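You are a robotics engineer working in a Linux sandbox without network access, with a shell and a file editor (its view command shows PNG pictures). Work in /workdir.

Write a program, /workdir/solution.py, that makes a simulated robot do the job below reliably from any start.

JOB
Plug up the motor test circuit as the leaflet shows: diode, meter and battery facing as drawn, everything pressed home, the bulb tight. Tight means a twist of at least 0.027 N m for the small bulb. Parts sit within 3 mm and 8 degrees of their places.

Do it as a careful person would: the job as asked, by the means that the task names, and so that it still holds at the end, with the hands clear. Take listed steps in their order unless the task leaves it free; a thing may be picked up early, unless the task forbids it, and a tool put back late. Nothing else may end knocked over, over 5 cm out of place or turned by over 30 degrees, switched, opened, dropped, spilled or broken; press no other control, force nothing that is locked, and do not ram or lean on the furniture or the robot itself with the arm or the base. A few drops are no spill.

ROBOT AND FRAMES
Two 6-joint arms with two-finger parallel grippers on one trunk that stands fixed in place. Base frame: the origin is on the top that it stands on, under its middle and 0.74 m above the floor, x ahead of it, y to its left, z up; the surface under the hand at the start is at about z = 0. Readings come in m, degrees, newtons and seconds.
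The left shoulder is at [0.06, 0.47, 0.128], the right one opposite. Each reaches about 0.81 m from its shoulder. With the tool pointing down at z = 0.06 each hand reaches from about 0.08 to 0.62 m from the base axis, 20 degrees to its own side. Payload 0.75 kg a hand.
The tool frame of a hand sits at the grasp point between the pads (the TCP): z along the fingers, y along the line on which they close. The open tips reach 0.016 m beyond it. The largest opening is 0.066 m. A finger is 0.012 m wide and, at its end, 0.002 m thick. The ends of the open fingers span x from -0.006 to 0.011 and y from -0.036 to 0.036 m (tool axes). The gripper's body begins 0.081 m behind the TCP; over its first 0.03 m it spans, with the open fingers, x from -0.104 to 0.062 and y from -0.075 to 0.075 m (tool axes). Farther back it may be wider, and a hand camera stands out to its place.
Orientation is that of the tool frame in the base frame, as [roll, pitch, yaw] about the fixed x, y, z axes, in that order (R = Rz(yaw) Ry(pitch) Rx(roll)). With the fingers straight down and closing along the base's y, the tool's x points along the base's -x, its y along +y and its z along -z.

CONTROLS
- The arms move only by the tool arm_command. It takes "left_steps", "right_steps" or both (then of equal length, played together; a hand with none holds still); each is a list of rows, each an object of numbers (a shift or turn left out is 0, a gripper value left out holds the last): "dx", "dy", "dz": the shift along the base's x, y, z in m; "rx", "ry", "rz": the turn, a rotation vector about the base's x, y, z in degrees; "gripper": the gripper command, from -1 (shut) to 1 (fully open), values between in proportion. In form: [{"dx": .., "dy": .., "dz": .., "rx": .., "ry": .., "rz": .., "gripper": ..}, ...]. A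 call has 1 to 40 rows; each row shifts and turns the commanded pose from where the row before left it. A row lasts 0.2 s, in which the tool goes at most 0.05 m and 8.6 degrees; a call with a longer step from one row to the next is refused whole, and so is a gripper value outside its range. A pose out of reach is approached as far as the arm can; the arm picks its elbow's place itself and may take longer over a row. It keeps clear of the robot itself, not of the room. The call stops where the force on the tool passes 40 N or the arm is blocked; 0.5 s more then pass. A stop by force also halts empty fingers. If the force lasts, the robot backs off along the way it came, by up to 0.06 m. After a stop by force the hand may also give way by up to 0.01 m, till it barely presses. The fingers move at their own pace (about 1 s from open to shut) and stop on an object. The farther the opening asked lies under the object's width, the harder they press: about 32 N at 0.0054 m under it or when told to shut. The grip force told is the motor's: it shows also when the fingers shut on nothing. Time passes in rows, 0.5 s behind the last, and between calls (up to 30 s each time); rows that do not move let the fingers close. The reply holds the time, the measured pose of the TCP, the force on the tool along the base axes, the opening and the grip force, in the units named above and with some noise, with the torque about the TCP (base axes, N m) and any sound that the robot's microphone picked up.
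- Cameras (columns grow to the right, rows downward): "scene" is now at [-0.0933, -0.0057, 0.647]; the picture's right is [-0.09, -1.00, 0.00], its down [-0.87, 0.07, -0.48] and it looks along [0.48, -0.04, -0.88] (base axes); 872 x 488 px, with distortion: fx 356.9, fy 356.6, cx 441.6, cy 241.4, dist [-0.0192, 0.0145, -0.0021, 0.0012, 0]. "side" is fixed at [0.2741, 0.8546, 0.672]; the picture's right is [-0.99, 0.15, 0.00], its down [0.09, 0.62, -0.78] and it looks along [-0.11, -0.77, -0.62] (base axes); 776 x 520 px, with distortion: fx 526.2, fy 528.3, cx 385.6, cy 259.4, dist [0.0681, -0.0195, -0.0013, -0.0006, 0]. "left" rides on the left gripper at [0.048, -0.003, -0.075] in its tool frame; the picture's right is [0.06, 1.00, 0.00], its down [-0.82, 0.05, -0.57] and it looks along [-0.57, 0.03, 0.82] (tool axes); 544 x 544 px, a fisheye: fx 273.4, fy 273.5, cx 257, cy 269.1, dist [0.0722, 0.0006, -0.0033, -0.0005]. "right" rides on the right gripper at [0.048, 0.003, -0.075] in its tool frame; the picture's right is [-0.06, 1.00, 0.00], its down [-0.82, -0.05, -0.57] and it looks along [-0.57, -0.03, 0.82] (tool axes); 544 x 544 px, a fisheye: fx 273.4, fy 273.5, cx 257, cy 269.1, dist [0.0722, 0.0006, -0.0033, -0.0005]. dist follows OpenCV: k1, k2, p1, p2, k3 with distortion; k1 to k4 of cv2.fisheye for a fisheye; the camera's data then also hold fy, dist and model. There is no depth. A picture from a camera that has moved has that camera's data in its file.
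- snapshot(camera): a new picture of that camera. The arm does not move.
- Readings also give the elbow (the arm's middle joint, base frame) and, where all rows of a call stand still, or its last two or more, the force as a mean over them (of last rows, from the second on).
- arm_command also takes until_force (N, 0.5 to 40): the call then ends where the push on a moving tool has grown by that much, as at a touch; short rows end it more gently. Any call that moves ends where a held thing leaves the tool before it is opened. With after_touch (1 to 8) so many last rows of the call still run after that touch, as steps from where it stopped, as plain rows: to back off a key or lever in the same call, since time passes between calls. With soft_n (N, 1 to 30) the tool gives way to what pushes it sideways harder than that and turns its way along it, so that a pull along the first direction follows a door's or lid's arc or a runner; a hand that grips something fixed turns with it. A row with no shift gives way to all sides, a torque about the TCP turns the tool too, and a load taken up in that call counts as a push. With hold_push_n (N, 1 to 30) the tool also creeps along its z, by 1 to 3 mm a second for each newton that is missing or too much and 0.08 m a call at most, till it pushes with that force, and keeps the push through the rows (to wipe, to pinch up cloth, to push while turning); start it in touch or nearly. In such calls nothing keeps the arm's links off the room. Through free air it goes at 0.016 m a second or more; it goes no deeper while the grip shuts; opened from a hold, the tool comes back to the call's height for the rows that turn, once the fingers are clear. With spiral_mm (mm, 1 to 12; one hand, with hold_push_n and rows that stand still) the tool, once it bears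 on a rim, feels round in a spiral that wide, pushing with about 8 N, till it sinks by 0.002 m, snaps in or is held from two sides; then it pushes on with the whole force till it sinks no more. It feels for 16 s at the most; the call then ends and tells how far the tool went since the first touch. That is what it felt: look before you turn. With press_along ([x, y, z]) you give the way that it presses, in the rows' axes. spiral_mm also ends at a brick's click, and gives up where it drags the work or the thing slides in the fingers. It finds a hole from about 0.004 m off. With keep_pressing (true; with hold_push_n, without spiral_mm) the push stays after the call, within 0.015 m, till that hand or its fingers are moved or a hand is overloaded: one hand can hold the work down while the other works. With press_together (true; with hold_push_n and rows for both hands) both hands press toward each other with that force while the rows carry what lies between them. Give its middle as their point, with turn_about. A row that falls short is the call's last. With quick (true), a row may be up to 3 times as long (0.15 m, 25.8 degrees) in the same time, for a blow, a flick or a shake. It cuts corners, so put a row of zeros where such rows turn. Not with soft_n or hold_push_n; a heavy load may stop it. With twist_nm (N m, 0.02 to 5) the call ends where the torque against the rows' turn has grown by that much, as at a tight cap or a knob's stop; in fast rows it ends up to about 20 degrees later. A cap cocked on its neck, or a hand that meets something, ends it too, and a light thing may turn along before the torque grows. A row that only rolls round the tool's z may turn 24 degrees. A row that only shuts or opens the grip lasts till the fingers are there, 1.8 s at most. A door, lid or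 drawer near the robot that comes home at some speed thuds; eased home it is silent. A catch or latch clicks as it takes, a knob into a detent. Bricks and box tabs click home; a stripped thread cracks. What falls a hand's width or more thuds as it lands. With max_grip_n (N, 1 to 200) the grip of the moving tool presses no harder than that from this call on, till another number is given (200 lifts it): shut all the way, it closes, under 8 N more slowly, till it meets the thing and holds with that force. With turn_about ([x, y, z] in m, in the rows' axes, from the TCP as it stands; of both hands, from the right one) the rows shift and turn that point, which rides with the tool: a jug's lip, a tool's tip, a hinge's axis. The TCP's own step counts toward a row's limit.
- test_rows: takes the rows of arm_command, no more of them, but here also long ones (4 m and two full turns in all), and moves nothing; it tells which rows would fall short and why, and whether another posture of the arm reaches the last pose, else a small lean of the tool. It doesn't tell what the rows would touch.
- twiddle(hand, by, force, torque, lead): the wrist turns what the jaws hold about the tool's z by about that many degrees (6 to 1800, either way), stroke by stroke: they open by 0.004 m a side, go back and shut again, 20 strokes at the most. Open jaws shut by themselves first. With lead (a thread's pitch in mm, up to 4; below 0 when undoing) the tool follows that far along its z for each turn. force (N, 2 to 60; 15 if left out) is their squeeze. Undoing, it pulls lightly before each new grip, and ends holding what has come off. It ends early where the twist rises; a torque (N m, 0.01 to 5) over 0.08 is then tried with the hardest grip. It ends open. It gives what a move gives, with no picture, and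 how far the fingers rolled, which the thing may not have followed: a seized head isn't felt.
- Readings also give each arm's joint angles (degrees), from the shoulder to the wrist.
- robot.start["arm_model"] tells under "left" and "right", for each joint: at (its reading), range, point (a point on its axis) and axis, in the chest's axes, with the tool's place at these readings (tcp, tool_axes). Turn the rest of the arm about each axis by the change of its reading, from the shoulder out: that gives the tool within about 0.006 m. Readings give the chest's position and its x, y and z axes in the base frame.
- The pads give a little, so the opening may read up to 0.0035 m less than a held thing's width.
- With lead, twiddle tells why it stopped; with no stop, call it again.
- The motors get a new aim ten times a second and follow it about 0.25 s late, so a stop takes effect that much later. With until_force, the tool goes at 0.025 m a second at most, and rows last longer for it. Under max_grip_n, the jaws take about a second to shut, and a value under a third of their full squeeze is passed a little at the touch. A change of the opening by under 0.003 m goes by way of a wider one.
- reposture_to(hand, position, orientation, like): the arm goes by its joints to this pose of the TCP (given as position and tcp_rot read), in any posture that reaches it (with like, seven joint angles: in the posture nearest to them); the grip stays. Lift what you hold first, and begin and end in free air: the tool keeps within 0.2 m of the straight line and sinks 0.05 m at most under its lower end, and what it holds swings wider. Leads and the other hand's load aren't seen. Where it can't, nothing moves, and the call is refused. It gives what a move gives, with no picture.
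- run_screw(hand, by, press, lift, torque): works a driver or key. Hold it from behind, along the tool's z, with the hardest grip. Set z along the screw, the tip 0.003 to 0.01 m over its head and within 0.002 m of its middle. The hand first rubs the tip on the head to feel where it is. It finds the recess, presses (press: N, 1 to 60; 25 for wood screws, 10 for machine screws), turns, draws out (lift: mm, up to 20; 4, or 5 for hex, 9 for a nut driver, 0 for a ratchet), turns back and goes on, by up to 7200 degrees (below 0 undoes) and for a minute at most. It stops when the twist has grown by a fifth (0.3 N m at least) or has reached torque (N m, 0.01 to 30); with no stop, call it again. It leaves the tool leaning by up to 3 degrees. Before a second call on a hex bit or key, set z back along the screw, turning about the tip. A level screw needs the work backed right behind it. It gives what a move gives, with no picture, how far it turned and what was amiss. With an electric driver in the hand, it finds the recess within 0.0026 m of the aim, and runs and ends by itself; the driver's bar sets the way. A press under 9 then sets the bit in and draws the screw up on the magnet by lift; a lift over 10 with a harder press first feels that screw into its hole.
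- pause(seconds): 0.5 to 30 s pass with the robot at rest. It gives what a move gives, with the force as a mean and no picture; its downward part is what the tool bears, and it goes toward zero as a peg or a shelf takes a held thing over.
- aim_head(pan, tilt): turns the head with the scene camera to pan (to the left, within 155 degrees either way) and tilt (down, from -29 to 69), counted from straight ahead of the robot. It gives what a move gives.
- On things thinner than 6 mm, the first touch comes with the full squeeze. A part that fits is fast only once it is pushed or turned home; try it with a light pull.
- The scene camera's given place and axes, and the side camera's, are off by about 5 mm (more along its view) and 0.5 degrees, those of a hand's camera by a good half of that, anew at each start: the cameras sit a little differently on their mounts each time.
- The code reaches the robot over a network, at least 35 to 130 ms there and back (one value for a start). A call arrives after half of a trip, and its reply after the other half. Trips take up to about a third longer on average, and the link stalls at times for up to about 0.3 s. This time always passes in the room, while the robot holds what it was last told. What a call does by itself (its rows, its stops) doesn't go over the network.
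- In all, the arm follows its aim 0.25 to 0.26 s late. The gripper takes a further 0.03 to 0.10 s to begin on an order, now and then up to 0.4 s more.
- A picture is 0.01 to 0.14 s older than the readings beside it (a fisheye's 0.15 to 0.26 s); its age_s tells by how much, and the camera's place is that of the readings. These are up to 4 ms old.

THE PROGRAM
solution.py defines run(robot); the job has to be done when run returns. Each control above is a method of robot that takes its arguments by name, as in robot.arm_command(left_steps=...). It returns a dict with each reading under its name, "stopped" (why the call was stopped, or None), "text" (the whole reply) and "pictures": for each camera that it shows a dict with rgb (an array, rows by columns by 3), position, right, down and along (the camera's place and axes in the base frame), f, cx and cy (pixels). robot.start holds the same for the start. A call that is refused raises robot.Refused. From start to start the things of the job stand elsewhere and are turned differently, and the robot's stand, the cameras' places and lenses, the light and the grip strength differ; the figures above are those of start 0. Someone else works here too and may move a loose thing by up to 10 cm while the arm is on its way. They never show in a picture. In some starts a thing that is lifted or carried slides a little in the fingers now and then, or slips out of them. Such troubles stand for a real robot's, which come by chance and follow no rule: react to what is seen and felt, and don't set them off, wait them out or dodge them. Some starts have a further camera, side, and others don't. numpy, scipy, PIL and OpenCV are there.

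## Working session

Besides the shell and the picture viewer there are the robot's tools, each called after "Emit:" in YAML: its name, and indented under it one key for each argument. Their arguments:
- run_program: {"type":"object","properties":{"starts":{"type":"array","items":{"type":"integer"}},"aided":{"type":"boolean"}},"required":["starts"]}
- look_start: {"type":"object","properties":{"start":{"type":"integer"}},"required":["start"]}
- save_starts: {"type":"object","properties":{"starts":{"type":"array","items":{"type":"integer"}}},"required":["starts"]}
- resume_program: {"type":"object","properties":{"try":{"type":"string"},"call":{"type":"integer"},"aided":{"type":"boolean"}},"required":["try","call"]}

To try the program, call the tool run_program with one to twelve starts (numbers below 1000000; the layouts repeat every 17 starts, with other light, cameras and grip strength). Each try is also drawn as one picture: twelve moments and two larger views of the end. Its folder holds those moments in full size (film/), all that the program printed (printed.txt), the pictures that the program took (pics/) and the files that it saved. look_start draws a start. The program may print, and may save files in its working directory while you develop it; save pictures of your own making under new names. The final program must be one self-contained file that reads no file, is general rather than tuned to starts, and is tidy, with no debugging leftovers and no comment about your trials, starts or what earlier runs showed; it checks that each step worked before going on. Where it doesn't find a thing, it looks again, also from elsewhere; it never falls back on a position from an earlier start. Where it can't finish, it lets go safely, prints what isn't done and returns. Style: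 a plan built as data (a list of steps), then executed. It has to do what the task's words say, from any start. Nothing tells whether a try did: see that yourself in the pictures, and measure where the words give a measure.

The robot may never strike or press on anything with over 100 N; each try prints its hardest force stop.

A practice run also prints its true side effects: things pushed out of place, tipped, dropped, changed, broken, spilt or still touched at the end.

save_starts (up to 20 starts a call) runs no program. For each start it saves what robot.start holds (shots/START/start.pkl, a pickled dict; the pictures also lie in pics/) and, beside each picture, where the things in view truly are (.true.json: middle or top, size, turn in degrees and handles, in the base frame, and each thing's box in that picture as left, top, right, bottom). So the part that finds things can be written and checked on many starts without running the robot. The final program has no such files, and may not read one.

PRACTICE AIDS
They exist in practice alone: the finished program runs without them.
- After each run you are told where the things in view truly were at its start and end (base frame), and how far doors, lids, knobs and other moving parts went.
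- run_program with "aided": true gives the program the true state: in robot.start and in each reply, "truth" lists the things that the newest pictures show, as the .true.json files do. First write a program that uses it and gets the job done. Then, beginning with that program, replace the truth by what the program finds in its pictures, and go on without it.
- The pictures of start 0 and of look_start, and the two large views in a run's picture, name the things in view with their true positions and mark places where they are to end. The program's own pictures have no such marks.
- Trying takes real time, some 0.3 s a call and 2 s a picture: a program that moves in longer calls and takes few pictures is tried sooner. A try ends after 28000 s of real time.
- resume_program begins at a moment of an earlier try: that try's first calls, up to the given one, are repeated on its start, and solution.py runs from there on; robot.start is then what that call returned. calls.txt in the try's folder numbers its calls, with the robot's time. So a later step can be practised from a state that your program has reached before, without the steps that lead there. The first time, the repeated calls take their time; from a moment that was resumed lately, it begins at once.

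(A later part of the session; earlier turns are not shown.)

Emit:
run_program:
  starts: [24,27,28,32,22,26,31,23,30,33,20,19]
  aided: true

```text
start 24: the program ran to its end; ended at 649 s after 350 calls; force stops 0; side effects: none; picture: runs/023_start24/film.png
truly, at the start (base frame, m): link plug middle [0.422, 0.275, 0.019], turned 115.0 degrees; current meter middle [0.164, 0.369, 0.019], turned -142.0 degrees; bulb holder middle [0.476, 0.294, 0.022], turned -16.0 degrees; link plug middle [0.19, 0.03, 0.019], turned 128.0 degrees; fuse plug middle [0.326, 0.283, 0.022], turned 54.0 degrees; battery plug middle [0.254, 0.235, 0.029], turned 79.0 degrees; diode plug middle [0.202, -0.15, 0.022], turned -9.0 degrees; link plug middle [0.368, -0.324, 0.032], turned 30.0 degrees; resistor plug middle [0.084, -0.218, 0.01], turned 107.0 degrees; motor plug middle [0.534, -0.267, 0.016], turned -54.0 degrees; link plug middle [0.139, -0.326, 0.018], turned -31.0 degrees; speed control middle [0.353, -0.374, 0.023], turned 10.0 degrees; small bulb middle [0.252, 0.401, 0.007], turned 4.0 degrees; control knob middle [0.126, 0.273, 0.008], turned -88.0 degrees; test propeller middle [0.224, -0.27, 0.027], turned -90.0 degrees; motor test board middle [0.34, 0.0, 0.024], turned -90.0 degrees
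truly, at the end (base frame, m): link plug middle [0.391, 0.276, 0.019], turned 115.0 degrees; current meter middle [0.164, 0.369, 0.019], turned -142.0 degrees; bulb holder middle [0.341, 0.036, 0.042], turned -90.0 degrees; link plug middle [0.19, 0.03, 0.019], turned 128.0 degrees; fuse plug middle [0.327, 0.283, 0.022], turned 54.0 degrees; battery plug middle [0.255, 0.235, 0.029], turned 79.0 degrees; diode plug middle [0.204, -0.117, 0.022], turned -9.0 degrees; link plug middle [0.368, -0.324, 0.032], turned 30.0 degrees; resistor plug middle [0.084, -0.218, 0.01], turned 107.0 degrees; motor plug middle [0.396, 0.036, 0.063], turned 90.0 degrees; link plug middle [0.139, -0.326, 0.018], turned -31.0 degrees; speed control middle [0.353, -0.374, 0.023], turned 10.0 degrees; small bulb middle [0.341, 0.036, 0.067], turned 172.0 degrees; control knob middle [0.126, 0.273, 0.008], turned -88.0 degrees; test propeller middle [0.392, 0.039, 0.101], turned -7.0 degrees; motor test board middle [0.341, 0.0, 0.024], turned -90.0 degrees
cpu 82 wall 1362

start 27: the program ran to its end; ended at 772 s after 387 calls; force stops 0; side effects: none; picture: runs/023_start27/film.png
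truly, at the start (base frame, m): link plug middle [0.414, 0.346, 0.007], turned 84.0 degrees; current meter middle [0.276, 0.362, 0.017], turned 180.0 degrees; bulb holder middle [0.134, 0.267, 0.022], turned 112.0 degrees; link plug middle [0.204, 0.304, 0.019], turned 67.0 degrees; fuse plug middle [0.159, -0.081, 0.022], turned 76.0 degrees; battery plug middle [0.346, 0.161, 0.028], turned -105.0 degrees; diode plug middle [0.449, -0.16, 0.016], turned -1.0 degrees; link plug middle [0.104, -0.245, 0.018], turned -80.0 degrees; resistor plug middle [0.278, -0.345, 0.022], turned 74.0 degrees; motor plug middle [0.283, -0.491, 0.017], turned -96.0 degrees; link plug middle [0.146, -0.248, 0.019], turned -113.0 degrees; speed control middle [0.418, -0.33, 0.035], turned -139.0 degrees; small bulb middle [0.303, 0.439, 0.007], turned -4.0 degrees; control knob middle [0.23, 0.223, 0.02], turned -169.0 degrees; test propeller middle [0.174, -0.32, 0.027], turned -90.0 degrees; motor test board middle [0.29, -0.05, 0.024], turned -90.0 degrees
truly, at the end (base frame, m): link plug middle [0.415, 0.377, 0.007], turned 85.0 degrees; current meter middle [0.276, 0.362, 0.017], turned 180.0 degrees; bulb holder middle [0.29, -0.014, 0.042], turned 90.0 degrees; link plug middle [0.204, 0.304, 0.019], turned 67.0 degrees; fuse plug middle [0.159, -0.081, 0.022], turned 76.0 degrees; battery plug middle [0.346, 0.161, 0.028], turned -105.0 degrees; diode plug middle [0.449, -0.16, 0.016], turned 0.0 degrees; link plug middle [0.104, -0.245, 0.018], turned -80.0 degrees; resistor plug middle [0.278, -0.345, 0.022], turned 74.0 degrees; motor plug middle [0.346, -0.012, 0.063], turned -90.0 degrees; link plug middle [0.146, -0.248, 0.019], turned -113.0 degrees; speed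 control middle [0.418, -0.33, 0.035], turned -139.0 degrees; small bulb middle [0.29, -0.014, 0.066], turned 13.0 degrees; control knob middle [0.23, 0.223, 0.02], turned -169.0 degrees; test propeller middle [0.346, -0.015, 0.1], turned 117.0 degrees; motor test board middle [0.29, -0.049, 0.024], turned -90.0 degrees
bulb: it is not where it was
bulb: there was no good way to its place from where it lay
cpu 95 wall 1557

start 28: the program ran to its end; ended at 633 s after 329 calls; force stops 0; side effects: none; picture: runs/023_start28/film.png
truly, at the start (base frame, m): link plug middle [0.127, 0.161, 0.007], turned -38.0 degrees; current meter middle [0.375, 0.408, 0.019], turned -78.0 degrees; bulb holder middle [0.407, 0.195, 0.022], turned -143.0 degrees; link plug middle [0.475, 0.367, 0.019], turned -101.0 degrees; fuse plug middle [0.155, 0.3, 0.01], turned 151.0 degrees; battery plug middle [0.167, 0.133, 0.021], turned 7.0 degrees; diode plug middle [0.274, -0.421, 0.01], turned -137.0 degrees; link plug middle [0.321, -0.291, 0.019], turned -166.0 degrees; resistor plug middle [0.217, -0.407, 0.018], turned 165.0 degrees; motor plug middle [0.454, -0.327, 0.038], turned -108.0 degrees; link plug middle [0.409, -0.181, 0.019], turned 68.0 degrees; speed control middle [0.131, -0.224, 0.023], turned -172.0 degrees; small bulb middle [0.211, 0.07, 0.026], turned -121.0 degrees; control knob middle [0.223, 0.415, 0.008], turned 134.0 degrees; test propeller middle [0.224, -0.27, 0.027], turned -90.0 degrees; motor test board middle [0.34, 0.0, 0.024], turned -90.0 degrees
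truly, at the end (base frame, m): link plug middle [0.127, 0.161, 0.007], turned -38.0 degrees; current meter middle [0.375, 0.408, 0.019], turned -78.0 degrees; bulb holder middle [0.341, 0.036, 0.042], turned -90.0 degrees; link plug middle [0.475, 0.367, 0.019], turned -101.0 degrees; fuse plug middle [0.155, 0.3, 0.01], turned 151.0 degrees; battery plug middle [0.167, 0.133, 0.021], turned 6.0 degrees; diode plug middle [0.305, -0.421, 0.01], turned -137.0 degrees; link plug middle [0.321, -0.291, 0.019], turned -166.0 degrees; resistor plug middle [0.217, -0.407, 0.018], turned 165.0 degrees; motor plug middle [0.397, 0.037, 0.063], turned 90.0 degrees; link plug middle [0.438, -0.18, 0.019], turned 70.0 degrees; speed control middle [0.104, -0.279, 0.018], turned -149.0 degrees; small bulb middle [0.341, 0.036, 0.066], turned 55.0 degrees; control knob middle [0.223, 0.415, 0.008], turned 134.0 degrees; test propeller middle [0.393, 0.041, 0.1], turned -9.0 degrees; motor test board middle [0.341, 0.0, 0.024], turned -90.0 degrees
cpu 85 wall 1298

start 32: the program ran to its end; ended at 671 s after 327 calls; force stops 0; side effects: none; picture: runs/023_start32/film.png
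truly, at the start (base frame, m): link plug middle [0.354, 0.197, 0.019], turned 25.0 degrees; current meter middle [0.319, 0.413, 0.019], turned 59.0 degrees; bulb holder middle [0.118, 0.298, 0.022], turned 60.0 degrees; link plug middle [0.374, 0.337, 0.019], turned 115.0 degrees; fuse plug middle [0.016, 0.207, 0.01], turned -9.0 degrees; battery plug middle [0.029, 0.096, 0.022], turned -90.0 degrees; diode plug middle [0.003, -0.267, 0.01], turned -120.0 degrees; link plug middle [0.369, 0.05, 0.019], turned 88.0 degrees; resistor plug middle [0.223, -0.32, 0.022], turned -107.0 degrees; motor plug middle [0.282, -0.459, 0.016], turned 169.0 degrees; link plug middle [0.236, -0.403, 0.018], turned 103.0 degrees; speed control middle [0.267, -0.323, 0.037], turned 45.0 degrees; small bulb middle [0.368, 0.395, 0.014], turned 161.0 degrees; control knob middle [0.315, 0.267, 0.02], turned -148.0 degrees; test propeller middle [0.124, -0.27, 0.027], turned -90.0 degrees; motor test board middle [0.24, 0.0, 0.024], turned -90.0 degrees
truly, at the end (base frame, m): link plug middle [0.355, 0.197, 0.019], turned 25.0 degrees; current meter middle [0.319, 0.413, 0.019], turned 59.0 degrees; bulb holder middle [0.241, 0.035, 0.042], turned -90.0 degrees; link plug middle [0.374, 0.337, 0.019], turned 115.0 degrees; fuse plug middle [0.016, 0.207, 0.01], turned -9.0 degrees; battery plug middle [-0.049, 0.111, 0.022], turned -89.0 degrees; diode plug middle [0.032, -0.256, 0.01], turned -123.0 degrees; link plug middle [0.356, 0.079, 0.019], turned 89.0 degrees; resistor plug middle [0.223, -0.32, 0.022], turned -107.0 degrees; motor plug middle [0.297, 0.036, 0.062], turned -90.0 degrees; link plug middle [0.236, -0.403, 0.018], turned 103.0 degrees; speed control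 middle [0.267, -0.323, 0.037], turned 45.0 degrees; small bulb middle [0.241, 0.035, 0.066], turned 49.0 degrees; control knob middle [0.315, 0.267, 0.02], turned -148.0 degrees; test propeller middle [0.294, 0.031, 0.099], turned 82.0 degrees; motor test board middle [0.241, -0.001, 0.024], turned -90.0 degrees
cpu 84 wall 1384

start 22: the program ran to its end; ended at 617 s after 332 calls; force stops 0; side effects: none; picture: runs/023_start22/film.png
truly, at the start (base frame, m): link plug middle [0.276, 0.36, 0.019], turned 38.0 degrees; current meter middle [0.272, 0.419, 0.019], turned 65.0 degrees; bulb holder middle [0.416, 0.422, 0.01], turned -173.0 degrees; link plug middle [0.198, 0.031, 0.019], turned 160.0 degrees; fuse plug middle [0.126, 0.274, 0.01], turned -71.0 degrees; battery plug middle [0.227, 0.187, 0.027], turned 107.0 degrees; diode plug middle [0.466, -0.386, 0.018], turned -78.0 degrees; link plug middle [0.195, -0.184, 0.019], turned -105.0 degrees; resistor plug middle [0.371, -0.475, 0.01], turned 17.0 degrees; motor plug middle [0.298, -0.453, 0.016], turned -168.0 degrees; link plug middle [0.383, -0.423, 0.007], turned -100.0 degrees; speed control middle [0.34, -0.425, 0.02], turned -93.0 degrees; small bulb middle [0.209, 0.09, 0.026], turned 158.0 degrees; control knob middle [0.52, 0.246, 0.008], turned -34.0 degrees; test propeller middle [0.224, -0.27, 0.027], turned -90.0 degrees; motor test board middle [0.34, 0.0, 0.024], turned -90.0 degrees
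truly, at the end (base frame, m): link plug middle [0.276, 0.36, 0.019], turned 38.0 degrees; current meter middle [0.272, 0.419, 0.019], turned 65.0 degrees; bulb holder middle [0.341, 0.036, 0.042], turned 90.0 degrees; link plug middle [0.198, 0.031, 0.019], turned 160.0 degrees; fuse plug middle [0.126, 0.274, 0.01], turned -71.0 degrees; battery plug middle [0.227, 0.186, 0.027], turned 107.0 degrees; diode plug middle [0.484, -0.388, 0.01], turned -112.0 degrees; link plug middle [0.195, -0.184, 0.019], turned -105.0 degrees; resistor plug middle [0.371, -0.475, 0.01], turned 17.0 degrees; motor plug middle [0.397, 0.037, 0.063], turned 90.0 degrees; link plug middle [0.469, -0.436, 0.007], turned -100.0 degrees; speed control middle [0.34, -0.425, 0.02], turned -93.0 degrees; small bulb middle [0.341, 0.036, 0.066], turned -7.0 degrees; control knob middle [0.52, 0.246, 0.008], turned -34.0 degrees; test propeller middle [0.397, 0.034, 0.1], turned 112.0 degrees; motor test board middle [0.341, 0.0, 0.024], turned -90.0 degrees
cpu 80 wall 1267

start 26: the program ran to its end; ended at 757 s after 413 calls; force stops 0; side effects: none; picture: runs/023_start26/film.png
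truly, at the start (base frame, m): link plug middle [0.14, 0.162, 0.007], turned -67.0 degrees; current meter middle [0.387, 0.385, 0.019], turned 134.0 degrees; bulb holder middle [0.385, 0.185, 0.022], turned 106.0 degrees; link plug middle [0.472, 0.24, 0.019], turned -52.0 degrees; fuse plug middle [0.246, 0.392, 0.01], turned -8.0 degrees; battery plug middle [0.227, 0.326, 0.027], turned -91.0 degrees; diode plug middle [0.483, -0.207, 0.022], turned 129.0 degrees; link plug middle [0.401, -0.348, 0.019], turned -110.0 degrees; resistor plug middle [0.472, 0.03, 0.022], turned -128.0 degrees; motor plug middle [0.246, -0.342, 0.029], turned 96.0 degrees; link plug middle [0.494, -0.313, 0.013], turned -20.0 degrees; speed control middle [0.321, -0.415, 0.023], turned 30.0 degrees; small bulb middle [0.166, 0.347, 0.014], turned -102.0 degrees; control knob middle [0.184, 0.4, 0.008], turned 119.0 degrees; test propeller middle [0.224, -0.27, 0.027], turned -90.0 degrees; motor test board middle [0.34, 0.0, 0.024], turned -90.0 degrees
truly, at the end (base frame, m): link plug middle [0.14, 0.162, 0.007], turned -67.0 degrees; current meter middle [0.387, 0.385, 0.019], turned 134.0 degrees; bulb holder middle [0.339, 0.035, 0.042], turned -90.0 degrees; link plug middle [0.472, 0.24, 0.019], turned -52.0 degrees; fuse plug middle [0.246, 0.392, 0.01], turned -8.0 degrees; battery plug middle [0.249, 0.28, 0.027], turned -93.0 degrees; diode plug middle [0.487, -0.204, 0.013], turned 92.0 degrees; link plug middle [0.401, -0.348, 0.019], turned -110.0 degrees; resistor plug middle [0.472, 0.03, 0.022], turned -128.0 degrees; motor plug middle [0.396, 0.036, 0.063], turned -90.0 degrees; link plug middle [0.497, -0.314, 0.013], turned -21.0 degrees; speed control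 middle [0.321, -0.415, 0.023], turned 30.0 degrees; small bulb middle [0.339, 0.035, 0.067], turned -89.0 degrees; control knob middle [0.184, 0.4, 0.008], turned 119.0 degrees; test propeller middle [0.396, 0.031, 0.1], turned 112.0 degrees; motor test board middle [0.339, 0.0, 0.024], turned -90.0 degrees
propeller: it does not sit in its place
cpu 97 wall 1643

start 31: the program ran to its end; ended at 756 s after 376 calls; force stops 0; side effects: none; picture: runs/023_start31/film.png
truly, at the start (base frame, m): link plug middle [0.402, 0.301, 0.019], turned -20.0 degrees; current meter middle [0.448, 0.363, 0.031], turned -173.0 degrees; bulb holder middle [0.463, 0.285, 0.022], turned 6.0 degrees; link plug middle [0.262, 0.18, 0.019], turned 95.0 degrees; fuse plug middle [0.255, 0.259, 0.022], turned -89.0 degrees; battery plug middle [0.496, 0.226, 0.015], turned 98.0 degrees; diode plug middle [0.177, -0.39, 0.018], turned 55.0 degrees; link plug middle [0.504, 0.0, 0.018], turned -92.0 degrees; resistor plug middle [0.401, -0.276, 0.022], turned -41.0 degrees; motor plug middle [0.114, -0.107, 0.017], turned -31.0 degrees; link plug middle [0.265, -0.39, 0.018], turned 146.0 degrees; speed control middle [0.321, -0.338, 0.029], turned -91.0 degrees; small bulb middle [0.313, 0.411, 0.014], turned -177.0 degrees; control knob middle [0.147, 0.308, 0.008], turned 137.0 degrees; test propeller middle [0.224, -0.27, 0.027], turned -90.0 degrees; blue club t-shirt middle [0.62, -0.412, 0.037], its own corners (two of the hem, then the upper outer ends) [[0.632, -0.48, 0.002], [0.602, -0.435, 0.002], [0.61, -0.302, 0.001], [0.683, -0.426, 0.005]], the middle of its top edge [0.627, -0.375, 0.056], 17% lying open
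truly, at the end (base frame, m): link plug middle [0.402, 0.301, 0.019], turned -20.0 degrees; current meter middle [0.448, 0.363, 0.031], turned -173.0 degrees; bulb holder middle [0.341, 0.036, 0.042], turned -90.0 degrees; link plug middle [0.23, 0.179, 0.019], turned 95.0 degrees; fuse plug middle [0.255, 0.259, 0.022], turned -89.0 degrees; battery plug middle [0.496, 0.226, 0.015], turned 98.0 degrees; diode plug middle [0.192, -0.403, 0.01], turned -38.0 degrees; link plug middle [0.504, 0.0, 0.018], turned -92.0 degrees; resistor plug middle [0.401, -0.276, 0.022], turned -41.0 degrees; motor plug middle [0.396, 0.036, 0.063], turned -90.0 degrees; link plug middle [0.265, -0.39, 0.018], turned 146.0 degrees; speed control middle [0.321, -0.338, 0.029], turned -91.0 degrees; small bulb middle [0.341, 0.036, 0.067], turned 24.0 degrees; control knob middle [0.147, 0.308, 0.008], turned 137.0 degrees; test propeller middle [0.396, 0.032, 0.1], turned 112.0 degrees; motor test board middle [0.341, 0.0, 0.024], turned -90.0 degrees
bulb: it did not go in
bulb: no way to its place from this grasp
cpu 93 wall 1476

start 23: the program ran to its end; ended at 706 s after 344 calls; force stops 0; side effects: none; picture: runs/023_start23/film.png
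truly, at the start (base frame, m): link plug middle [0.143, 0.241, 0.018], turned 66.0 degrees; current meter middle [0.209, 0.402, 0.019], turned 19.0 degrees; bulb holder middle [0.448, 0.356, 0.022], turned -151.0 degrees; link plug middle [0.46, 0.133, 0.019], turned -62.0 degrees; fuse plug middle [0.424, 0.419, 0.01], turned -156.0 degrees; battery plug middle [0.362, 0.277, 0.029], turned -167.0 degrees; diode plug middle [0.436, -0.337, 0.032], turned -144.0 degrees; link plug middle [0.198, -0.354, 0.019], turned -28.0 degrees; resistor plug middle [0.274, -0.182, 0.022], turned 27.0 degrees; motor plug middle [0.399, -0.313, 0.028], turned -6.0 degrees; link plug middle [0.267, -0.362, 0.019], turned -175.0 degrees; speed control middle [0.089, -0.139, 0.018], turned -40.0 degrees; small bulb middle [0.209, -0.051, 0.026], turned 41.0 degrees; control knob middle [0.126, 0.189, 0.008], turned 54.0 degrees; test propeller middle [0.224, -0.27, 0.027], turned -90.0 degrees; motor test board middle [0.34, 0.0, 0.024], turned -90.0 degrees
truly, at the end (base frame, m): link plug middle [0.143, 0.241, 0.018], turned 66.0 degrees; current meter middle [0.209, 0.402, 0.019], turned 19.0 degrees; bulb holder middle [0.341, 0.036, 0.042], turned 90.0 degrees; link plug middle [0.46, 0.133, 0.019], turned -62.0 degrees; fuse plug middle [0.424, 0.419, 0.01], turned -156.0 degrees; battery plug middle [0.362, 0.277, 0.029], turned -168.0 degrees; diode plug middle [0.456, -0.345, 0.022], turned -112.0 degrees; link plug middle [0.196, -0.376, 0.016], turned 0.0 degrees; resistor plug middle [0.275, -0.182, 0.022], turned 27.0 degrees; motor plug middle [0.397, 0.037, 0.063], turned -90.0 degrees; link plug middle [0.267, -0.362, 0.019], turned -175.0 degrees; speed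 control middle [0.089, -0.139, 0.018], turned -40.0 degrees; small bulb middle [0.341, 0.036, 0.066], turned -147.0 degrees; control knob middle [0.126, 0.189, 0.008], turned 54.0 degrees; test propeller middle [0.397, 0.034, 0.1], turned 112.0 degrees; motor test board middle [0.341, 0.0, 0.024], turned -90.0 degrees
bulb holder: it did not go in
bulb holder: it did not go in
cpu 80 wall 1512

start 30: the program ran to its end; ended at 632 s after 331 calls; force stops 0; side effects: none; picture: runs/023_start30/film.png
truly, at the start (base frame, m): link plug middle [0.213, 0.105, 0.019], turned 179.0 degrees; current meter middle [0.514, 0.259, 0.019], turned -159.0 degrees; bulb holder middle [0.123, 0.205, 0.01], turned 107.0 degrees; link plug middle [0.167, 0.383, 0.013], turned -3.0 degrees; fuse plug middle [0.452, 0.361, 0.03], turned 153.0 degrees; battery plug middle [0.221, 0.274, 0.027], turned 2.0 degrees; diode plug middle [0.221, 0.052, 0.03], turned -94.0 degrees; link plug middle [0.301, -0.402, 0.018], turned 175.0 degrees; resistor plug middle [0.189, -0.412, 0.01], turned -42.0 degrees; motor plug middle [0.55, -0.306, 0.016], turned 112.0 degrees; link plug middle [0.24, -0.329, 0.019], turned -52.0 degrees; speed control middle [0.203, -0.118, 0.035], turned 92.0 degrees; small bulb middle [0.336, 0.25, 0.026], turned 111.0 degrees; control knob middle [0.292, 0.382, 0.011], turned 179.0 degrees; test propeller middle [0.224, -0.27, 0.027], turned -90.0 degrees; motor test board middle [0.34, 0.0, 0.024], turned -90.0 degrees
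truly, at the end (base frame, m): link plug middle [0.213, 0.105, 0.019], turned 179.0 degrees; current meter middle [0.514, 0.259, 0.019], turned -159.0 degrees; bulb holder middle [0.339, 0.036, 0.042], turned 90.0 degrees; link plug middle [0.166, 0.383, 0.013], turned -4.0 degrees; fuse plug middle [0.452, 0.361, 0.03], turned 153.0 degrees; battery plug middle [0.221, 0.274, 0.027], turned 2.0 degrees; diode plug middle [0.2, 0.052, 0.022], turned -89.0 degrees; link plug middle [0.301, -0.402, 0.018], turned 175.0 degrees; resistor plug middle [0.189, -0.412, 0.01], turned -42.0 degrees; motor plug middle [0.395, 0.037, 0.063], turned -90.0 degrees; link plug middle [0.24, -0.329, 0.019], turned -52.0 degrees; speed control middle [0.203, -0.118, 0.035], turned 92.0 degrees; small bulb middle [0.339, 0.036, 0.067], turned -87.0 degrees; control knob middle [0.292, 0.382, 0.011], turned 179.0 degrees; test propeller middle [0.395, 0.033, 0.1], turned 112.0 degrees; motor test board middle [0.34, 0.0, 0.024], turned -90.0 degrees
cpu 78 wall 1345

start 33: the program ran to its end; ended at 690 s after 343 calls; force stops 0; side effects: none; picture: runs/023_start33/film.png
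truly, at the start (base frame, m): link plug middle [0.155, 0.352, 0.007], turned -98.0 degrees; current meter middle [0.494, 0.262, 0.019], turned 102.0 degrees; bulb holder middle [0.394, 0.19, 0.022], turned 90.0 degrees; link plug middle [0.244, 0.365, 0.019], turned 119.0 degrees; fuse plug middle [0.323, 0.285, 0.022], turned 69.0 degrees; battery plug middle [0.164, 0.305, 0.021], turned -168.0 degrees; diode plug middle [0.222, -0.427, 0.01], turned -171.0 degrees; link plug middle [0.16, -0.202, 0.018], turned -90.0 degrees; resistor plug middle [0.293, -0.177, 0.022], turned 10.0 degrees; motor plug middle [0.1, -0.283, 0.016], turned 47.0 degrees; link plug middle [0.364, -0.369, 0.019], turned -132.0 degrees; speed control middle [0.449, -0.386, 0.023], turned 66.0 degrees; small bulb middle [0.195, -0.109, 0.026], turned -165.0 degrees; control knob middle [0.347, 0.398, 0.008], turned -143.0 degrees; test propeller middle [0.224, -0.27, 0.027], turned -90.0 degrees; motor test board middle [0.34, 0.0, 0.024], turned -90.0 degrees
truly, at the end (base frame, m): link plug middle [0.16, 0.43, 0.007], turned -98.0 degrees; current meter middle [0.494, 0.262, 0.019], turned 102.0 degrees; bulb holder middle [0.34, 0.036, 0.042], turned -90.0 degrees; link plug middle [0.244, 0.365, 0.019], turned 119.0 degrees; fuse plug middle [0.323, 0.285, 0.022], turned 69.0 degrees; battery plug middle [0.164, 0.305, 0.021], turned -161.0 degrees; diode plug middle [0.25, -0.426, 0.01], turned -171.0 degrees; link plug middle [0.16, -0.202, 0.018], turned -90.0 degrees; resistor plug middle [0.293, -0.177, 0.022], turned 10.0 degrees; motor plug middle [0.396, 0.037, 0.063], turned 90.0 degrees; link plug middle [0.364, -0.369, 0.019], turned -132.0 degrees; speed control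 middle [0.449, -0.386, 0.023], turned 66.0 degrees; small bulb middle [0.34, 0.036, 0.066], turned -116.0 degrees; control knob middle [0.347, 0.398, 0.008], turned -143.0 degrees; test propeller middle [0.396, 0.034, 0.1], turned 112.0 degrees; motor test board middle [0.34, 0.0, 0.024], turned -90.0 degrees
cpu 91 wall 1463

start 20: the program ran to its end; ended at 657 s after 331 calls; force stops 0; side effects: none; picture: runs/023_start20/film.png
truly, at the start (base frame, m): link plug middle [0.182, 0.171, 0.019], turned 179.0 degrees; current meter middle [0.302, 0.274, 0.027], turned -11.0 degrees; bulb holder middle [0.279, 0.185, 0.022], turned 158.0 degrees; link plug middle [0.421, 0.399, 0.018], turned 175.0 degrees; fuse plug middle [0.154, 0.291, 0.018], turned -73.0 degrees; battery plug middle [0.396, 0.216, 0.027], turned -83.0 degrees; diode plug middle [0.392, -0.43, 0.01], turned -171.0 degrees; link plug middle [0.311, -0.29, 0.019], turned -39.0 degrees; resistor plug middle [0.151, -0.242, 0.01], turned -132.0 degrees; motor plug middle [0.254, -0.358, 0.026], turned 180.0 degrees; link plug middle [0.435, -0.387, 0.013], turned -93.0 degrees; speed control middle [0.461, -0.359, 0.035], turned 178.0 degrees; small bulb middle [0.198, 0.347, 0.026], turned -101.0 degrees; control knob middle [0.249, 0.389, 0.011], turned 5.0 degrees; test propeller middle [0.224, -0.27, 0.027], turned -90.0 degrees; motor test board middle [0.34, 0.0, 0.024], turned -90.0 degrees
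truly, at the end (base frame, m): link plug middle [0.172, 0.18, 0.015], turned 180.0 degrees; current meter middle [0.302, 0.274, 0.027], turned -11.0 degrees; bulb holder middle [0.341, 0.035, 0.042], turned -90.0 degrees; link plug middle [0.421, 0.399, 0.018], turned 175.0 degrees; fuse plug middle [0.154, 0.291, 0.018], turned -73.0 degrees; battery plug middle [0.397, 0.216, 0.027], turned -83.0 degrees; diode plug middle [0.423, -0.429, 0.01], turned -171.0 degrees; link plug middle [0.311, -0.29, 0.019], turned -39.0 degrees; resistor plug middle [0.151, -0.242, 0.01], turned -132.0 degrees; motor plug middle [0.396, 0.036, 0.063], turned -90.0 degrees; link plug middle [0.435, -0.387, 0.013], turned -93.0 degrees; speed control middle [0.461, -0.359, 0.035], turned 178.0 degrees; small bulb middle [0.341, 0.035, 0.067], turned 141.0 degrees; control knob middle [0.249, 0.389, 0.011], turned 5.0 degrees; test propeller middle [0.396, 0.031, 0.1], turned 112.0 degrees; motor test board middle [0.341, -0.001, 0.024], turned -90.0 degrees
cpu 83 wall 1432

start 19: the program ran to its end; ended at 697 s after 373 calls; force stops 0; side effects: none; picture: runs/023_start19/film.png
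truly, at the start (base frame, m): link plug middle [0.267, 0.306, 0.019], turned -9.0 degrees; current meter middle [0.392, 0.331, 0.019], turned -141.0 degrees; bulb holder middle [0.327, 0.112, 0.032], turned 2.0 degrees; link plug middle [0.172, 0.372, 0.007], turned 29.0 degrees; fuse plug middle [0.307, 0.369, 0.018], turned 149.0 degrees; battery plug middle [0.077, 0.189, 0.015], turned -142.0 degrees; diode plug middle [0.282, -0.447, 0.018], turned 88.0 degrees; link plug middle [0.094, -0.299, 0.007], turned -152.0 degrees; resistor plug middle [0.224, -0.238, 0.022], turned 63.0 degrees; motor plug middle [0.075, -0.241, 0.016], turned -16.0 degrees; link plug middle [0.442, -0.282, 0.014], turned -177.0 degrees; speed control middle [0.275, -0.345, 0.027], turned 108.0 degrees; small bulb middle [0.426, 0.141, 0.026], turned 132.0 degrees; control knob middle [0.415, 0.048, 0.02], turned -38.0 degrees; test propeller middle [0.174, -0.32, 0.027], turned -90.0 degrees; motor test board middle [0.29, -0.05, 0.024], turned -90.0 degrees
truly, at the end (base frame, m): link plug middle [0.267, 0.306, 0.019], turned -9.0 degrees; current meter middle [0.392, 0.331, 0.019], turned -141.0 degrees; bulb holder middle [0.291, -0.014, 0.042], turned 90.0 degrees; link plug middle [0.203, 0.373, 0.007], turned 29.0 degrees; fuse plug middle [0.307, 0.369, 0.018], turned 149.0 degrees; battery plug middle [0.077, 0.189, 0.015], turned -142.0 degrees; diode plug middle [0.282, -0.477, 0.018], turned 89.0 degrees; link plug middle [0.094, -0.299, 0.007], turned -152.0 degrees; resistor plug middle [0.224, -0.238, 0.022], turned 63.0 degrees; motor plug middle [0.347, -0.014, 0.062], turned -90.0 degrees; link plug middle [0.443, -0.282, 0.014], turned -179.0 degrees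; speed control middle [0.275, -0.345, 0.027], turned 108.0 degrees; small bulb middle [0.291, -0.014, 0.066], turned 153.0 degrees; control knob middle [0.415, 0.048, 0.02], turned -38.0 degrees; test propeller middle [0.349, -0.018, 0.1], turned 141.0 degrees; motor test board middle [0.291, -0.05, 0.024], turned -90.0 degrees
cpu 93 wall 1408
```

```bash
cd /workdir && for d in runs/023_start*; do echo "== $d"; grep "SETBACK\|DRAG\|leant\|hardest\|Traceback\|pop" $d/trace.txt | cut -c1-220; done
```

```text
== runs/023_start19
137 242.2 DRAG link [-120.8  428.4    7.1] 4 0.9719294687798368 starts 11 2.732895706674635 move [35.  0.  0.]
149 267.7 DRAGGED [31.4  0.3  0.2] turn 180 starts 30 0.8603645545946443
149 267.7 DRAG diode [  -8.3 -397.8   25. ] 49 0.0004464700811886518 starts 245 0.07137029843455489 move [ -0. -35.   0.]
161 295.5 DRAGGED [  1.  -36.6  -6.8] turn 89 starts 151 0.21313335169016448
== runs/023_start20
137 245.9 DRAG link [-157.8  177.2   19. ] 59 0.0 starts 135 0.39525434516463454 move [-24.7  24.7   0. ]
149 272.4 DRAGGED [-9.5  9.7 -5.5] turn 155 starts 69 1.2936587662761587
149 272.4 DRAG diode [  52.9 -436.5    9.8] 53 0.0 starts 123 0.15750542636251894 move [35.  0.  0.]
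161 298.8 DRAGGED [30.9  1.   0.1] turn 1 starts 116 0.15760351757711547
== runs/023_start22
133 236.7 DRAG link [  37.  -422.2    7.1] 49 0.0 starts 56 0.3877916039407392 move [32.3 13.4  0. ]
150 269.8 DRAGGED [ 86.1 -11.3   0. ] turn 1 starts 24 1.1681644818543957
150 269.8 DRAG diode [ 126.8 -384.8   25. ] 52 0.0 starts 230 0.04573069035386197 move [ 32.3 -13.4   0. ]
162 292.7 DRAGGED [ 25.1  -4.6 -15.1] turn 94 starts 96 0.3352225262268218
== runs/023_start23
128 237.9 DRAG link [-145.3 -360.4   19.2] 15 0.28409213751123097 starts 33 0.7779836367778536 move [ 13.4 -32.3   0. ]
140 265.9 DRAGGED [  1.1 -21.9  -6.7] turn 175 starts 7 4.100714425983874
140 265.9 DRAG diode [  96.  -336.6   39.5] 57 4.319581860940692e-16 starts 341 0.08928601829472736 move [35.  0.  0.]
152 290.0 DRAGGED [ 26.3 -11.  -17.7] turn 94 starts 125 0.15749776230522475
172 343.6 SETBACK it did not go in
182 373.3 SETBACK it did not go in
== runs/023_start24
143 250.7 DRAG link [ 88.2 277.4  19.1] 53 4.319581860940692e-16 starts 24 1.16814225804604 move [-35.   0.   0.]
155 272.8 DRAGGED [-31.4   2.    0.1] turn 1 starts 119 0.3773236683031189
155 272.8 DRAG diode [-138.6 -157.    18.8] 63 0.0 starts 131 0.2733957406588299 move [ 0. 35.  0.]
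167 297.1 DRAGGED [ 2.1 31.9  2.7] turn 1 starts 215 0.15747544669176797
== runs/023_start26
137 239.4 DRAG link [ 153.3 -319.    14.1] 44 0.0 starts 17 1.2970399318609163 move [ 13.4 -32.3   0. ]
154 273.1 DRAGGED [ 1.4 -2.6  0.5] turn 11 starts 11 1.150734353895996
154 273.1 DRAG diode [ 148.3 -202.2   19.1] 30 0.13333333333333278 starts 25 0.8607260823587289 move [ -0. -35.   0.]
171 303.0 DRAGGED [ 5.8 -1.5 -7.8] turn 171 starts 49 0.3927046632429794
352 650.1 SETBACK it does not sit in its place
== runs/023_start27
138 261.0 DRAG link [118.3 396.1   7.1] 50 0.0 starts 66 1.1681976099834466 move [ 0. 35.  0.]
150 287.6 DRAGGED [ 0.4 31.9  0.1] turn 1 starts 55 0.39526802384274795
189 356.2 SETBACK it is not where it was
213 398.7 SETBACK there was no good way to its place from where it lay
378 752.2    ! arm_command ['heard: pop']
== runs/023_start28
147 254.2 DRAG link [  75.2 -183.1   18.8] 51 4.319581860940692e-16 starts 58 1.1681389291206088 move [35.  0.  0.]
159 279.7 DRAGGED [29.7  1.3  0.2] turn 2 starts 67 1.1681309356078307
159 279.7 DRAG diode [ -61.3 -426.8   10.1] 46 0.012761997518615266 starts 145 0.1961735645491963 move [35.  0.  0.]
171 303.7 DRAGGED [31.5  1.1 -0.2] turn 180 starts 161 0.15752931714788046
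== runs/023_start30
127 224.3 DRAG link [-172.9  376.5   12.6] 4 1.1114914948214665 starts 0 [] move [-24.7 -24.7   0. ]
139 249.7 DRAGGED [-0.2  0.2 -0. ] turn 179 starts 1 5.334535709358624
139 249.7 DRAG diode [-119.8   52.6   36.9] 95 0.0 starts 577 0.045736028705330466 move [-32.3 -13.4   0. ]
153 275.0 DRAGGED [-27.2   0.  -15.2] turn 90 starts 258 0.15758467815112995
== runs/023_start31
148 267.7 DRAG link [-70.7 180.7  18.9] 58 4.319581860940692e-16 starts 79 1.1681736271245142 move [-35.   0.   0.]
161 296.0 DRAGGED [-32.2  -0.7   0. ] turn 1 starts 114 0.4972776485997793
161 296.0 DRAG diode [-166.1 -396.1   17.9] 3 1.1801172075295476 starts 15 2.2411201542413366 move [ 24.7 -24.7   0. ]
173 323.5 DRAGGED [ 14.5 -12.2  -7.9] turn 90 starts 11 2.706449687374291
228 431.3 SETBACK it did not go in
235 446.8 SETBACK no way to its place from this grasp
== runs/023_start32
125 238.0 DRAG link [135.8  49.8  18.8] 41 0.0 starts 84 0.403625537629354 move [-13.4  32.3   0. ]
137 265.9 DRAGGED [-12.6  29.2   0.3] turn 1 starts 81 0.3952638513552878
137 265.9 DRAG diode [-242.7 -264.1   10. ] 38 0.13333333333333278 starts 100 0.22200460239398995 move [32.3 13.4  0. ]
149 295.3 DRAGGED [30.4 11.4 -0.1] turn 180 starts 95 0.20191785266135168
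== runs/023_start33
138 254.2 DRAG link [-178.3  352.1    6.8] 4 1.4683457909642226 starts 0 [] move [-32.3 -13.4   0. ]
160 300.4 DRAGGED [ 5.2 77.1  0.5] turn 180 starts 0 []
160 300.4 DRAG diode [-116.7 -434.2   10.1] 11 0.5333333333333325 starts 10 1.7134648658605989 move [35.  0.  0.]
172 327.9 DRAGGED [28.7  0.7 -0.2] turn 180 starts 137 0.9887636836727866
```

```bash
cd /workdir/dev && cat src/10_head.py src/50_arm.py
```

```text
"""Plugs up the motor test circuit in the order of its leaflet.

The arms are first calibrated against the sockets of the board.  Each part is then found by
its colour, measured by fitting its model to pictures of the hand cameras, picked up, passed
from hand to hand until it is held the right way up, set in its place and pressed home.
Poses are 4 x 4 matrices in the bench frame: the table top under the middle of the board,
x ahead, y to the left, z up.  Lengths are in metres, those of the models in millimetres.
"""
import copy
import itertools
from contextlib import contextmanager, suppress
from dataclasses import dataclass, field, replace
from functools import cache, cached_property

import cv2
import numpy as np
from scipy.ndimage import gaussian_filter
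from scipy.optimize import least_squares
from scipy.spatial import ConvexHull
from scipy.spatial.transform import Rotation

MM = 0.001
DEG = np.pi / 180
HANDS = ("left", "right")
OTHER = {"left": "right", "right": "left"}
X, Y, Z = np.eye(3)
inverse = np.linalg.inv


class Setback(Exception):
    """Something did not go as meant; the step can be begun again."""


# ---------------------------------------------------------------- poses

def turn(vector):
    return cv2.Rodrigues(np.asarray(vector, float))[0]


def turn_vector(rotation):
    return Rotation.from_matrix(rotation[:3, :3]).as_rotvec()


def pose(rotation=np.eye(3), place=(0, 0, 0)):
    matrix = np.eye(4)
    matrix[:3, :3], matrix[:3, 3] = rotation, place
    return matrix


def shift(places):
    matrices = np.zeros(np.shape(places)[:-1] + (4, 4)) + np.eye(4)
    matrices[..., :3, 3] = places
    return matrices


def apply(matrices, points):
    origins = matrices[..., None, :3, 3] if matrices.ndim > 2 else matrices[:3, 3]
    return points @ np.swapaxes(matrices[..., :3, :3], -1, -2) + origins


def about(axis, angles):
    """The poses turned by each of the angles about the x, y or z axis."""
    matrices = np.zeros(np.shape(angles) + (4, 4)) + np.eye(4)
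    i, j = (np.argmax(axis) + 1) % 3, (np.argmax(axis) + 2) % 3
    matrices[..., i, i] = matrices[..., j, j] = np.cos(angles)
    matrices[..., j, i], matrices[..., i, j] = np.sin(angles), -np.sin(angles)
    return matrices


def products(*choices):
    """All products of one pose out of each of the choices, in their order."""
    poses = np.eye(4)[None]
    for choice in choices:
        poses = (poses[:, None] @ np.reshape(choice, (1, -1, 4, 4))).reshape(-1, 4, 4)
    return poses


def unit(vectors):
    return vectors / np.maximum(np.linalg.norm(vectors, axis=-1, keepdims=True), 1e-12)


def axes_from(z, y):
    """The rotation with this z axis, and its y axis as near to the given one as can be."""
    z = unit(np.asarray(z, float))
    y = unit(y - z * (y @ z))
    return np.array([np.cross(y, z), y, z]).T


def nudge(vector):
    """The pose of a shift (first three numbers) and a turn (last three)."""
    return pose(turn(vector[3:]), vector[:3])


def as_vector(matrix):
    return np.r_[matrix[:3, 3], turn_vector(matrix)]


def angle(a, b):
    return np.arccos(np.clip((np.sum(a[..., :3, :3] * b[..., :3, :3], (-2, -1)) - 1) / 2, -1, 1))


def distance(a, b):
    return np.linalg.norm(a[..., :3, 3] - b[..., :3, 3], axis=-1)


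def between(a, b, share):
    rotation = turn(share * turn_vector(b[:3, :3] @ a[:3, :3].T)) @ a[:3, :3]
    return pose(rotation, a[:3, 3] + share * (b[:3, 3] - a[:3, 3]))


def sphere(count):
    """Directions spread evenly all round."""
    z = 1 - (2 * np.arange(count) + 1) / count
    around = np.arange(count) * np.pi * (3 - np.sqrt(5))
    return np.c_[np.sqrt(1 - z * z) * np.cos(around), np.sqrt(1 - z * z) * np.sin(around), z]


def lattice(*axes):
    return np.stack(np.meshgrid(*axes, indexing="ij"), -1).reshape(-1, len(axes))


# ---------------------------------------------------------------- the arms

UPPER_ARM, FOREARM, WRIST, BEND = 0.30585, 0.3, 0.1999, 11.227 * DEG
ELBOW_RADIUS, WRIST_RADIUS = 62 * MM, 35 * MM
LOWEST = np.array([-170, -95, 28, -168, 15, -168]) * DEG
HIGHEST = np.array([170, 67, 160, 168, 120, 168]) * DEG
# How far the command must lead each joint to overcome its friction; then, for each metre of
# lever that the arm's weight has on the joint, how much that lead grows and how far the joint sags.
PLAY = np.array([0.13, 0.55, 0.4, 0.12, 0.17, 0.18]) * DEG
BINDING = np.array([0, 0.9, 0, 0, 0, 0]) * DEG
SAG = np.array([0, 2.2, 1.4, 6.0, 1.15, 0]) * DEG
# How far the robot eases the command off after a push.
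GIVE = 7 * MM
FULL_ROLL = 162 * DEG


def given_camera(picture):
    return pose(axes_from(picture["along"], np.array(picture["down"])), picture["position"])


class Arm:
    """The geometry of an arm with its calibration, and its state as last read."""

    def __init__(self, hand, start):
        self.hand, self.side = hand, 1 if hand == "right" else -1
        self.shoulder = np.array([0.06, -0.47 * self.side, 0.128])
        self.base, self.offsets = np.eye(4), np.zeros(6)
        self.mount = inverse(self.given_tool(start)) @ given_camera(start["pictures"][hand])
        self.eye, self.white = self.mount, np.full(3, 200.0)
        self.q = self.aim = self.solve(self.given_tool(start))
        self.load, self.grasp, self.mishaps = None, None, []
        self.read(start)

    def given_tool(self, reply):
        rotation = Rotation.from_euler("xyz", reply[self.hand + "_tcp_rot"], degrees=True)
        return pose(rotation.as_matrix(), reply[self.hand + "_position"])

    def read(self, reply):
        self.q = self.solve(self.given_tool(reply))
        self.aim = self.q + np.clip(self.aim - self.q, -self.play(self.q), self.play(self.q))
        self.opening = reply[self.hand + "_opening"]

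    def links(self, q):
        """The poses of upper arm, forearm and tool in the robot's base frame."""
        q = np.moveaxis(q, -1, 0)
        upper = shift(self.shoulder) @ about(Z, self.side * q[0]) @ about(Y, q[1] + BEND)
        fore = upper @ shift(UPPER_ARM * Z) @ about(Y, q[2] - BEND)
        wrist = fore @ shift(FOREARM * Z) @ about(Z, self.side * q[3]) @ about(Y, q[4]) @ about(Z, self.side * q[5])
        return upper, fore, wrist @ shift(WRIST * Z)

    def solve(self, tools):
        """The joint angles for these tool poses in the robot's base frame."""
        x, y, z = np.moveaxis(tools[..., :3, 3] - WRIST * tools[..., :3, 2] - self.shoulder, -1, 0)
        heading = np.arctan2(y, x)
        bend = np.arccos(np.clip((x * x + y * y + z * z - UPPER_ARM ** 2 - FOREARM ** 2) / (2 * UPPER_ARM * FOREARM), -1, 1))
        lean = np.arctan2(np.hypot(x, y), z) - np.arctan2(FOREARM * np.sin(bend), UPPER_ARM + FOREARM * np.cos(bend))
        w = about(Y, -lean - bend) @ about(Z, -heading) @ tools
        return np.stack([self.side * heading, lean - BEND, bend + BEND, self.side * np.arctan2(w[..., 1, 2], w[..., 0, 2]),
                         np.arccos(np.clip(w[..., 2, 2], -1, 1)), self.side * np.arctan2(w[..., 2, 1], -w[..., 2, 0])], -1)

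    def tool_at(self, q):
        return self.base @ self.links(q + self.offsets)[2]

    def joints_for(self, tools):
        return self.solve(inverse(self.base) @ tools) - self.offsets

    @property
    def tool(self):
        return self.tool_at(self.q)

    def elbow(self, q):
        """The middle of the elbow's bulge, which lies behind the joint."""
        heading, lean = np.moveaxis((q + self.offsets)[..., :2] * [self.side, 1], -1, 0)
        way = np.stack([np.sin(lean) * np.cos(heading), np.sin(lean) * np.sin(heading), np.cos(lean)], -1)
        return apply(self.base, self.shoulder + UPPER_ARM * np.cos(BEND) * way)

    def strain(self, tools):
        """A cost that grows as these poses near the joints' limits, the shoulder, the wall or an earlier mishap."""
        q = self.joints_for(tools)
        palm = apply(tools, PALM.corners[:24]) - apply(self.base, self.shoulder)
        shoulder = np.linalg.norm(np.maximum(palm, [-1, -1, 0.037]) - 0.037 * Z, axis=-1).min(-1) - 0.106
        wall = np.minimum(self.elbow(q)[..., 1] - ELBOW_RADIUS, (tools @ shift(-WRIST * Z))[..., 1, 3] - WRIST_RADIUS) - WALL
        room = np.minimum(q - LOWEST, HIGHEST - q) / (np.array([20, 10, 20, 20, 15, 15]) * DEG)
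        room = np.concatenate([room, np.stack([shoulder, shoulder, wall - 14 * MM], -1) / 0.035], -1)
        mishaps = sum((distance(tools, tool) < 25 * MM) & (angle(tools, tool) < 25 * DEG) for tool in self.mishaps)
        return np.where(room.min(-1) > 0, np.sum(np.maximum(1 - room, 0) ** 2, -1) + 2 * mishaps, np.inf)

    def cloud(self, q):
        """Points on the elbow, the forearm, the hand and its load at each of these joint angles."""
        _, fore, tool = (self.base @ link for link in self.links(q + self.offsets))
        points = [hand_cloud(self.opening)[::4]] + ([apply(self.load.place, self.load.kind.body.corners[::3])] if self.load else [])
        elbow = self.elbow(q)[..., None, :] + ELBOW_RADIUS * np.r_[np.eye(3), -np.eye(3)]
        return np.concatenate([elbow, apply(fore, LIMB.cloud[::2]), apply(tool, np.vstack(points))], -2)

    def solid(self, q, loaded=True):
        upper, fore, tool = (self.base @ link for link in self.links(q + self.offsets))
        load = [self.load.kind.body.at(tool @ self.load.place)] if self.load and loaded else []
        return joined([LIMB.at(upper), LIMB.at(fore), hand_solid(self.opening).at(tool), *load])

    def levers(self, q):
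        _, fore, tool = self.links(q + 1e-5 * np.eye(7, 6))
        heights = tool[:, 2, 3] - 0.12 * tool[:, 2, 2] + 0.8 * fore[:, 2, 3]
        return (heights[6] - heights[:6]) / 1e-5

    def play(self, q):
        return PLAY + BINDING * np.abs(self.levers(q))

    def command(self, aim):
        """The commanded pose under which the joints sag to the aim."""
        return self.links(aim - SAG * self.levers(aim))[2]

    def slacken(self, rise=0.0):
        """Notes that the robot has made the measured pose the commanded one, and then given way upward."""
        self.aim = self.solve(shift(rise * Z) @ self.links(self.q)[2]) + SAG * self.levers(self.q)

    def rows_to(self, aim):
        a, b = self.command(self.aim), self.command(aim)
        count = int(max(distance(a, b) / 0.049, angle(a, b) / (8.5 * DEG))) + 1
        step = np.r_[b[:3, 3] - a[:3, 3], turn_vector(b @ inverse(a)) / DEG] / count
        self.aim = aim
        return [dict(zip(("dx", "dy", "dz", "rx", "ry", "rz"), step.tolist())) for _ in range(count)]

    def rows_along(self, path):
        """Rows that take the joints along a path; each joint is led by its play."""
        rows = []
        for last, q in zip([self.q, *path], path):
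            rows += self.rows_to(q + np.where(np.abs(q - last) > 0.02 * DEG, np.sign(q - last) * self.play(q), self.aim - last))
        return rows


def eased(count):
    """Shares of a way for so many rows, with a gentle start and end."""
    steps = np.r_[0.5, np.ones(count), 0.5, 0.2]
    return np.cumsum(steps) / steps.sum()


class Rig:
    """The robot's controls, in terms of the bench frame; it counts the parts heard to snap home and not to pop out."""

    def __init__(self, robot):
        self.robot = robot
        self.arms = [Arm(hand, robot.start) for hand in HANDS]
        self.snaps = 0

    def other(self, arm):
        return self.arms[arm is self.arms[0]]

    def call(self, control, **arguments):
        try:
            reply = getattr(self.robot, control)(**arguments)
        except self.robot.Refused as refusal:
            raise Setback(f"{control} was refused: {refusal}") from refusal
        for arm in self.arms:
            arm.read(reply)
        self.snaps += reply.get("heard", "").count("snap") - reply.get("heard", "").count("pop")
        return reply

    def play(self, arm, rows, **options):
        for first in range(0, len(rows), 40):
            reply = self.call("arm_command", **{arm.hand + "_steps": rows[first:first + 40]}, **options)
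            if reply["stopped"] or "out of reach" in reply["text"]:
                arm.slacken()
                raise Setback(f"the {arm.hand} arm was stopped: {reply['stopped'] or 'out of reach'}")
        return reply

    def run_along(self, arm, path):
        rows = arm.rows_along(path)
        lead = arm.aim - path[-1]
        self.play(arm, rows)
        arm.aim = arm.q + lead

    def follow(self, arm, corners):
        """Moves the joints in straight lines through these joint angles, slowing down at each."""
        shares = np.linspace(0, 1, 9)[1:]
        fine = np.vstack([arm.q] + [a + shares[:, None] * (b - a) for a, b in zip([arm.q, *corners], corners)])
        tools = arm.tool_at(fine)
        rows = np.array([max(distance(a, b) / 0.045, angle(a, b) / (8 * DEG)) for a, b in zip(tools, tools[1:])])
        rows = np.r_[0, np.cumsum(rows + 0.3 * np.isin(np.arange(len(rows)) % 8, (0, 7)))]
        self.run_along(arm, np.array([np.interp(eased(int(rows[-1])) * rows[-1], rows, joint) for joint in fine.T]).T)

    def glide(self, arm, goal, pace=15 * MM):
        """Moves the tool in a straight line, by about the pace in each row."""
        start = arm.tool
        rows = max(distance(start, goal) / pace, angle(start, goal) / (6 * DEG))
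        tools = np.array([between(start, goal, share) for share in (eased(int(rows)) if rows > 0.7 else [1])])
        path = arm.joints_for(tools)
        if np.abs(np.diff([arm.q, *path], axis=0)).max() > 40 * DEG or path[:, 2].min() < BEND + DEG:
            raise Setback(f"the {arm.hand} arm cannot go there in a straight line")
        self.run_along(arm, path)

    def approach(self, arm, goal, way, distances=(12 * MM, 4 * MM, 0), within=1.1 * MM):
        """Comes up to a pose along a direction, in stages of which each mends the error of the last."""
        stages = [(short, 0) for short in distances[:-1]] + [(distances[-1], within * k) for k in (1, 1, 1.2, 1.5, 2, 2.5)]
        for short, tolerance in stages:
            aim = shift(-short * way) @ goal
            self.glide(arm, aim, 10 * MM)
            if distance(arm.tool, aim) < tolerance:
                return
            if (aim - arm.tool)[:3, 3] @ way > 8.5 * MM or distance(arm.tool, aim) > 16 * MM:
                break
        raise Setback(f"the {arm.hand} hand is held up")

    def bear_down(self, arm, push, rows=({"dx": 0},) * 12, **options):
        """Plays the rows while the tool is lowered until it pushes with this force."""
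        reply = self.call("arm_command", **{arm.hand + "_steps": list(rows)}, hold_push_n=push,
                          press_along=[0, 0, -1], **options)
        arm.slacken(GIVE if reply["stopped"] else 0)
        return reply

    def feel_in(self, arm, push, width):
        """Feels for the hole under a held part and pushes it in; eases off if the hand is left pushing."""
        if not self.bear_down(arm, push, [{"dx": 0}], spiral_mm=width)["stopped"]:
            self.bear_down(arm, 1)

    def wipe(self, arm, move):
        """Lowers the tool to a light touch and keeps that up over a level move."""
        row = dict(zip(("dx", "dy"), (move @ arm.base[:3, :2] / 8).tolist()))
        self.bear_down(arm, 2, [{"dx": 0}] * 10 + [row] * 8 + [{"dx": 0}])

    def wind(self, arm, sense, twist):
        """Rolls the wrist to its end, clockwise for sense 1; tells how far it got and whether the twist stopped it."""
        start = arm.side * arm.q[5]
        count = int((FULL_ROLL - sense * start) / (10 * DEG))
        row = dict(zip(("rx", "ry", "rz"), (10 * sense * arm.command(arm.aim)[:3, 2]).tolist()))
        reply = self.bear_down(arm, 1.5, [row] * count + [{"dx": 0}], twist_nm=twist)
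        return arm.side * arm.q[5] - start, "torque" in (reply["stopped"] or "")

    def spread(self, arm, opening):
        rows = [{"gripper": float(np.clip(2 * opening / WIDEST - 1, -1, 1))}]
        if all(self.call("arm_command", **{arm.hand + "_steps": rows})["stopped"] for _ in range(3)):
            raise Setback(f"the {arm.hand} fingers are held up")

    def shut(self, arm, force):
        """Takes the strain off the joints, so that the hand will not creep, and shuts the fingers."""
        self.play(arm, arm.rows_to(arm.q) + [{"gripper": -1}], max_grip_n=force)

    def look(self, arm, slack=0.7 * MM):
        """A view from the camera of this hand."""
        picture = self.robot.snapshot(camera=arm.hand)["pictures"][arm.hand]
        other = self.other(arm)
        blockers = [finger_solid(arm.opening).at(arm.tool), other.solid(other.q, loaded=False)]
        return View(picture, arm.tool @ arm.eye, arm.white, blockers, slack)
```

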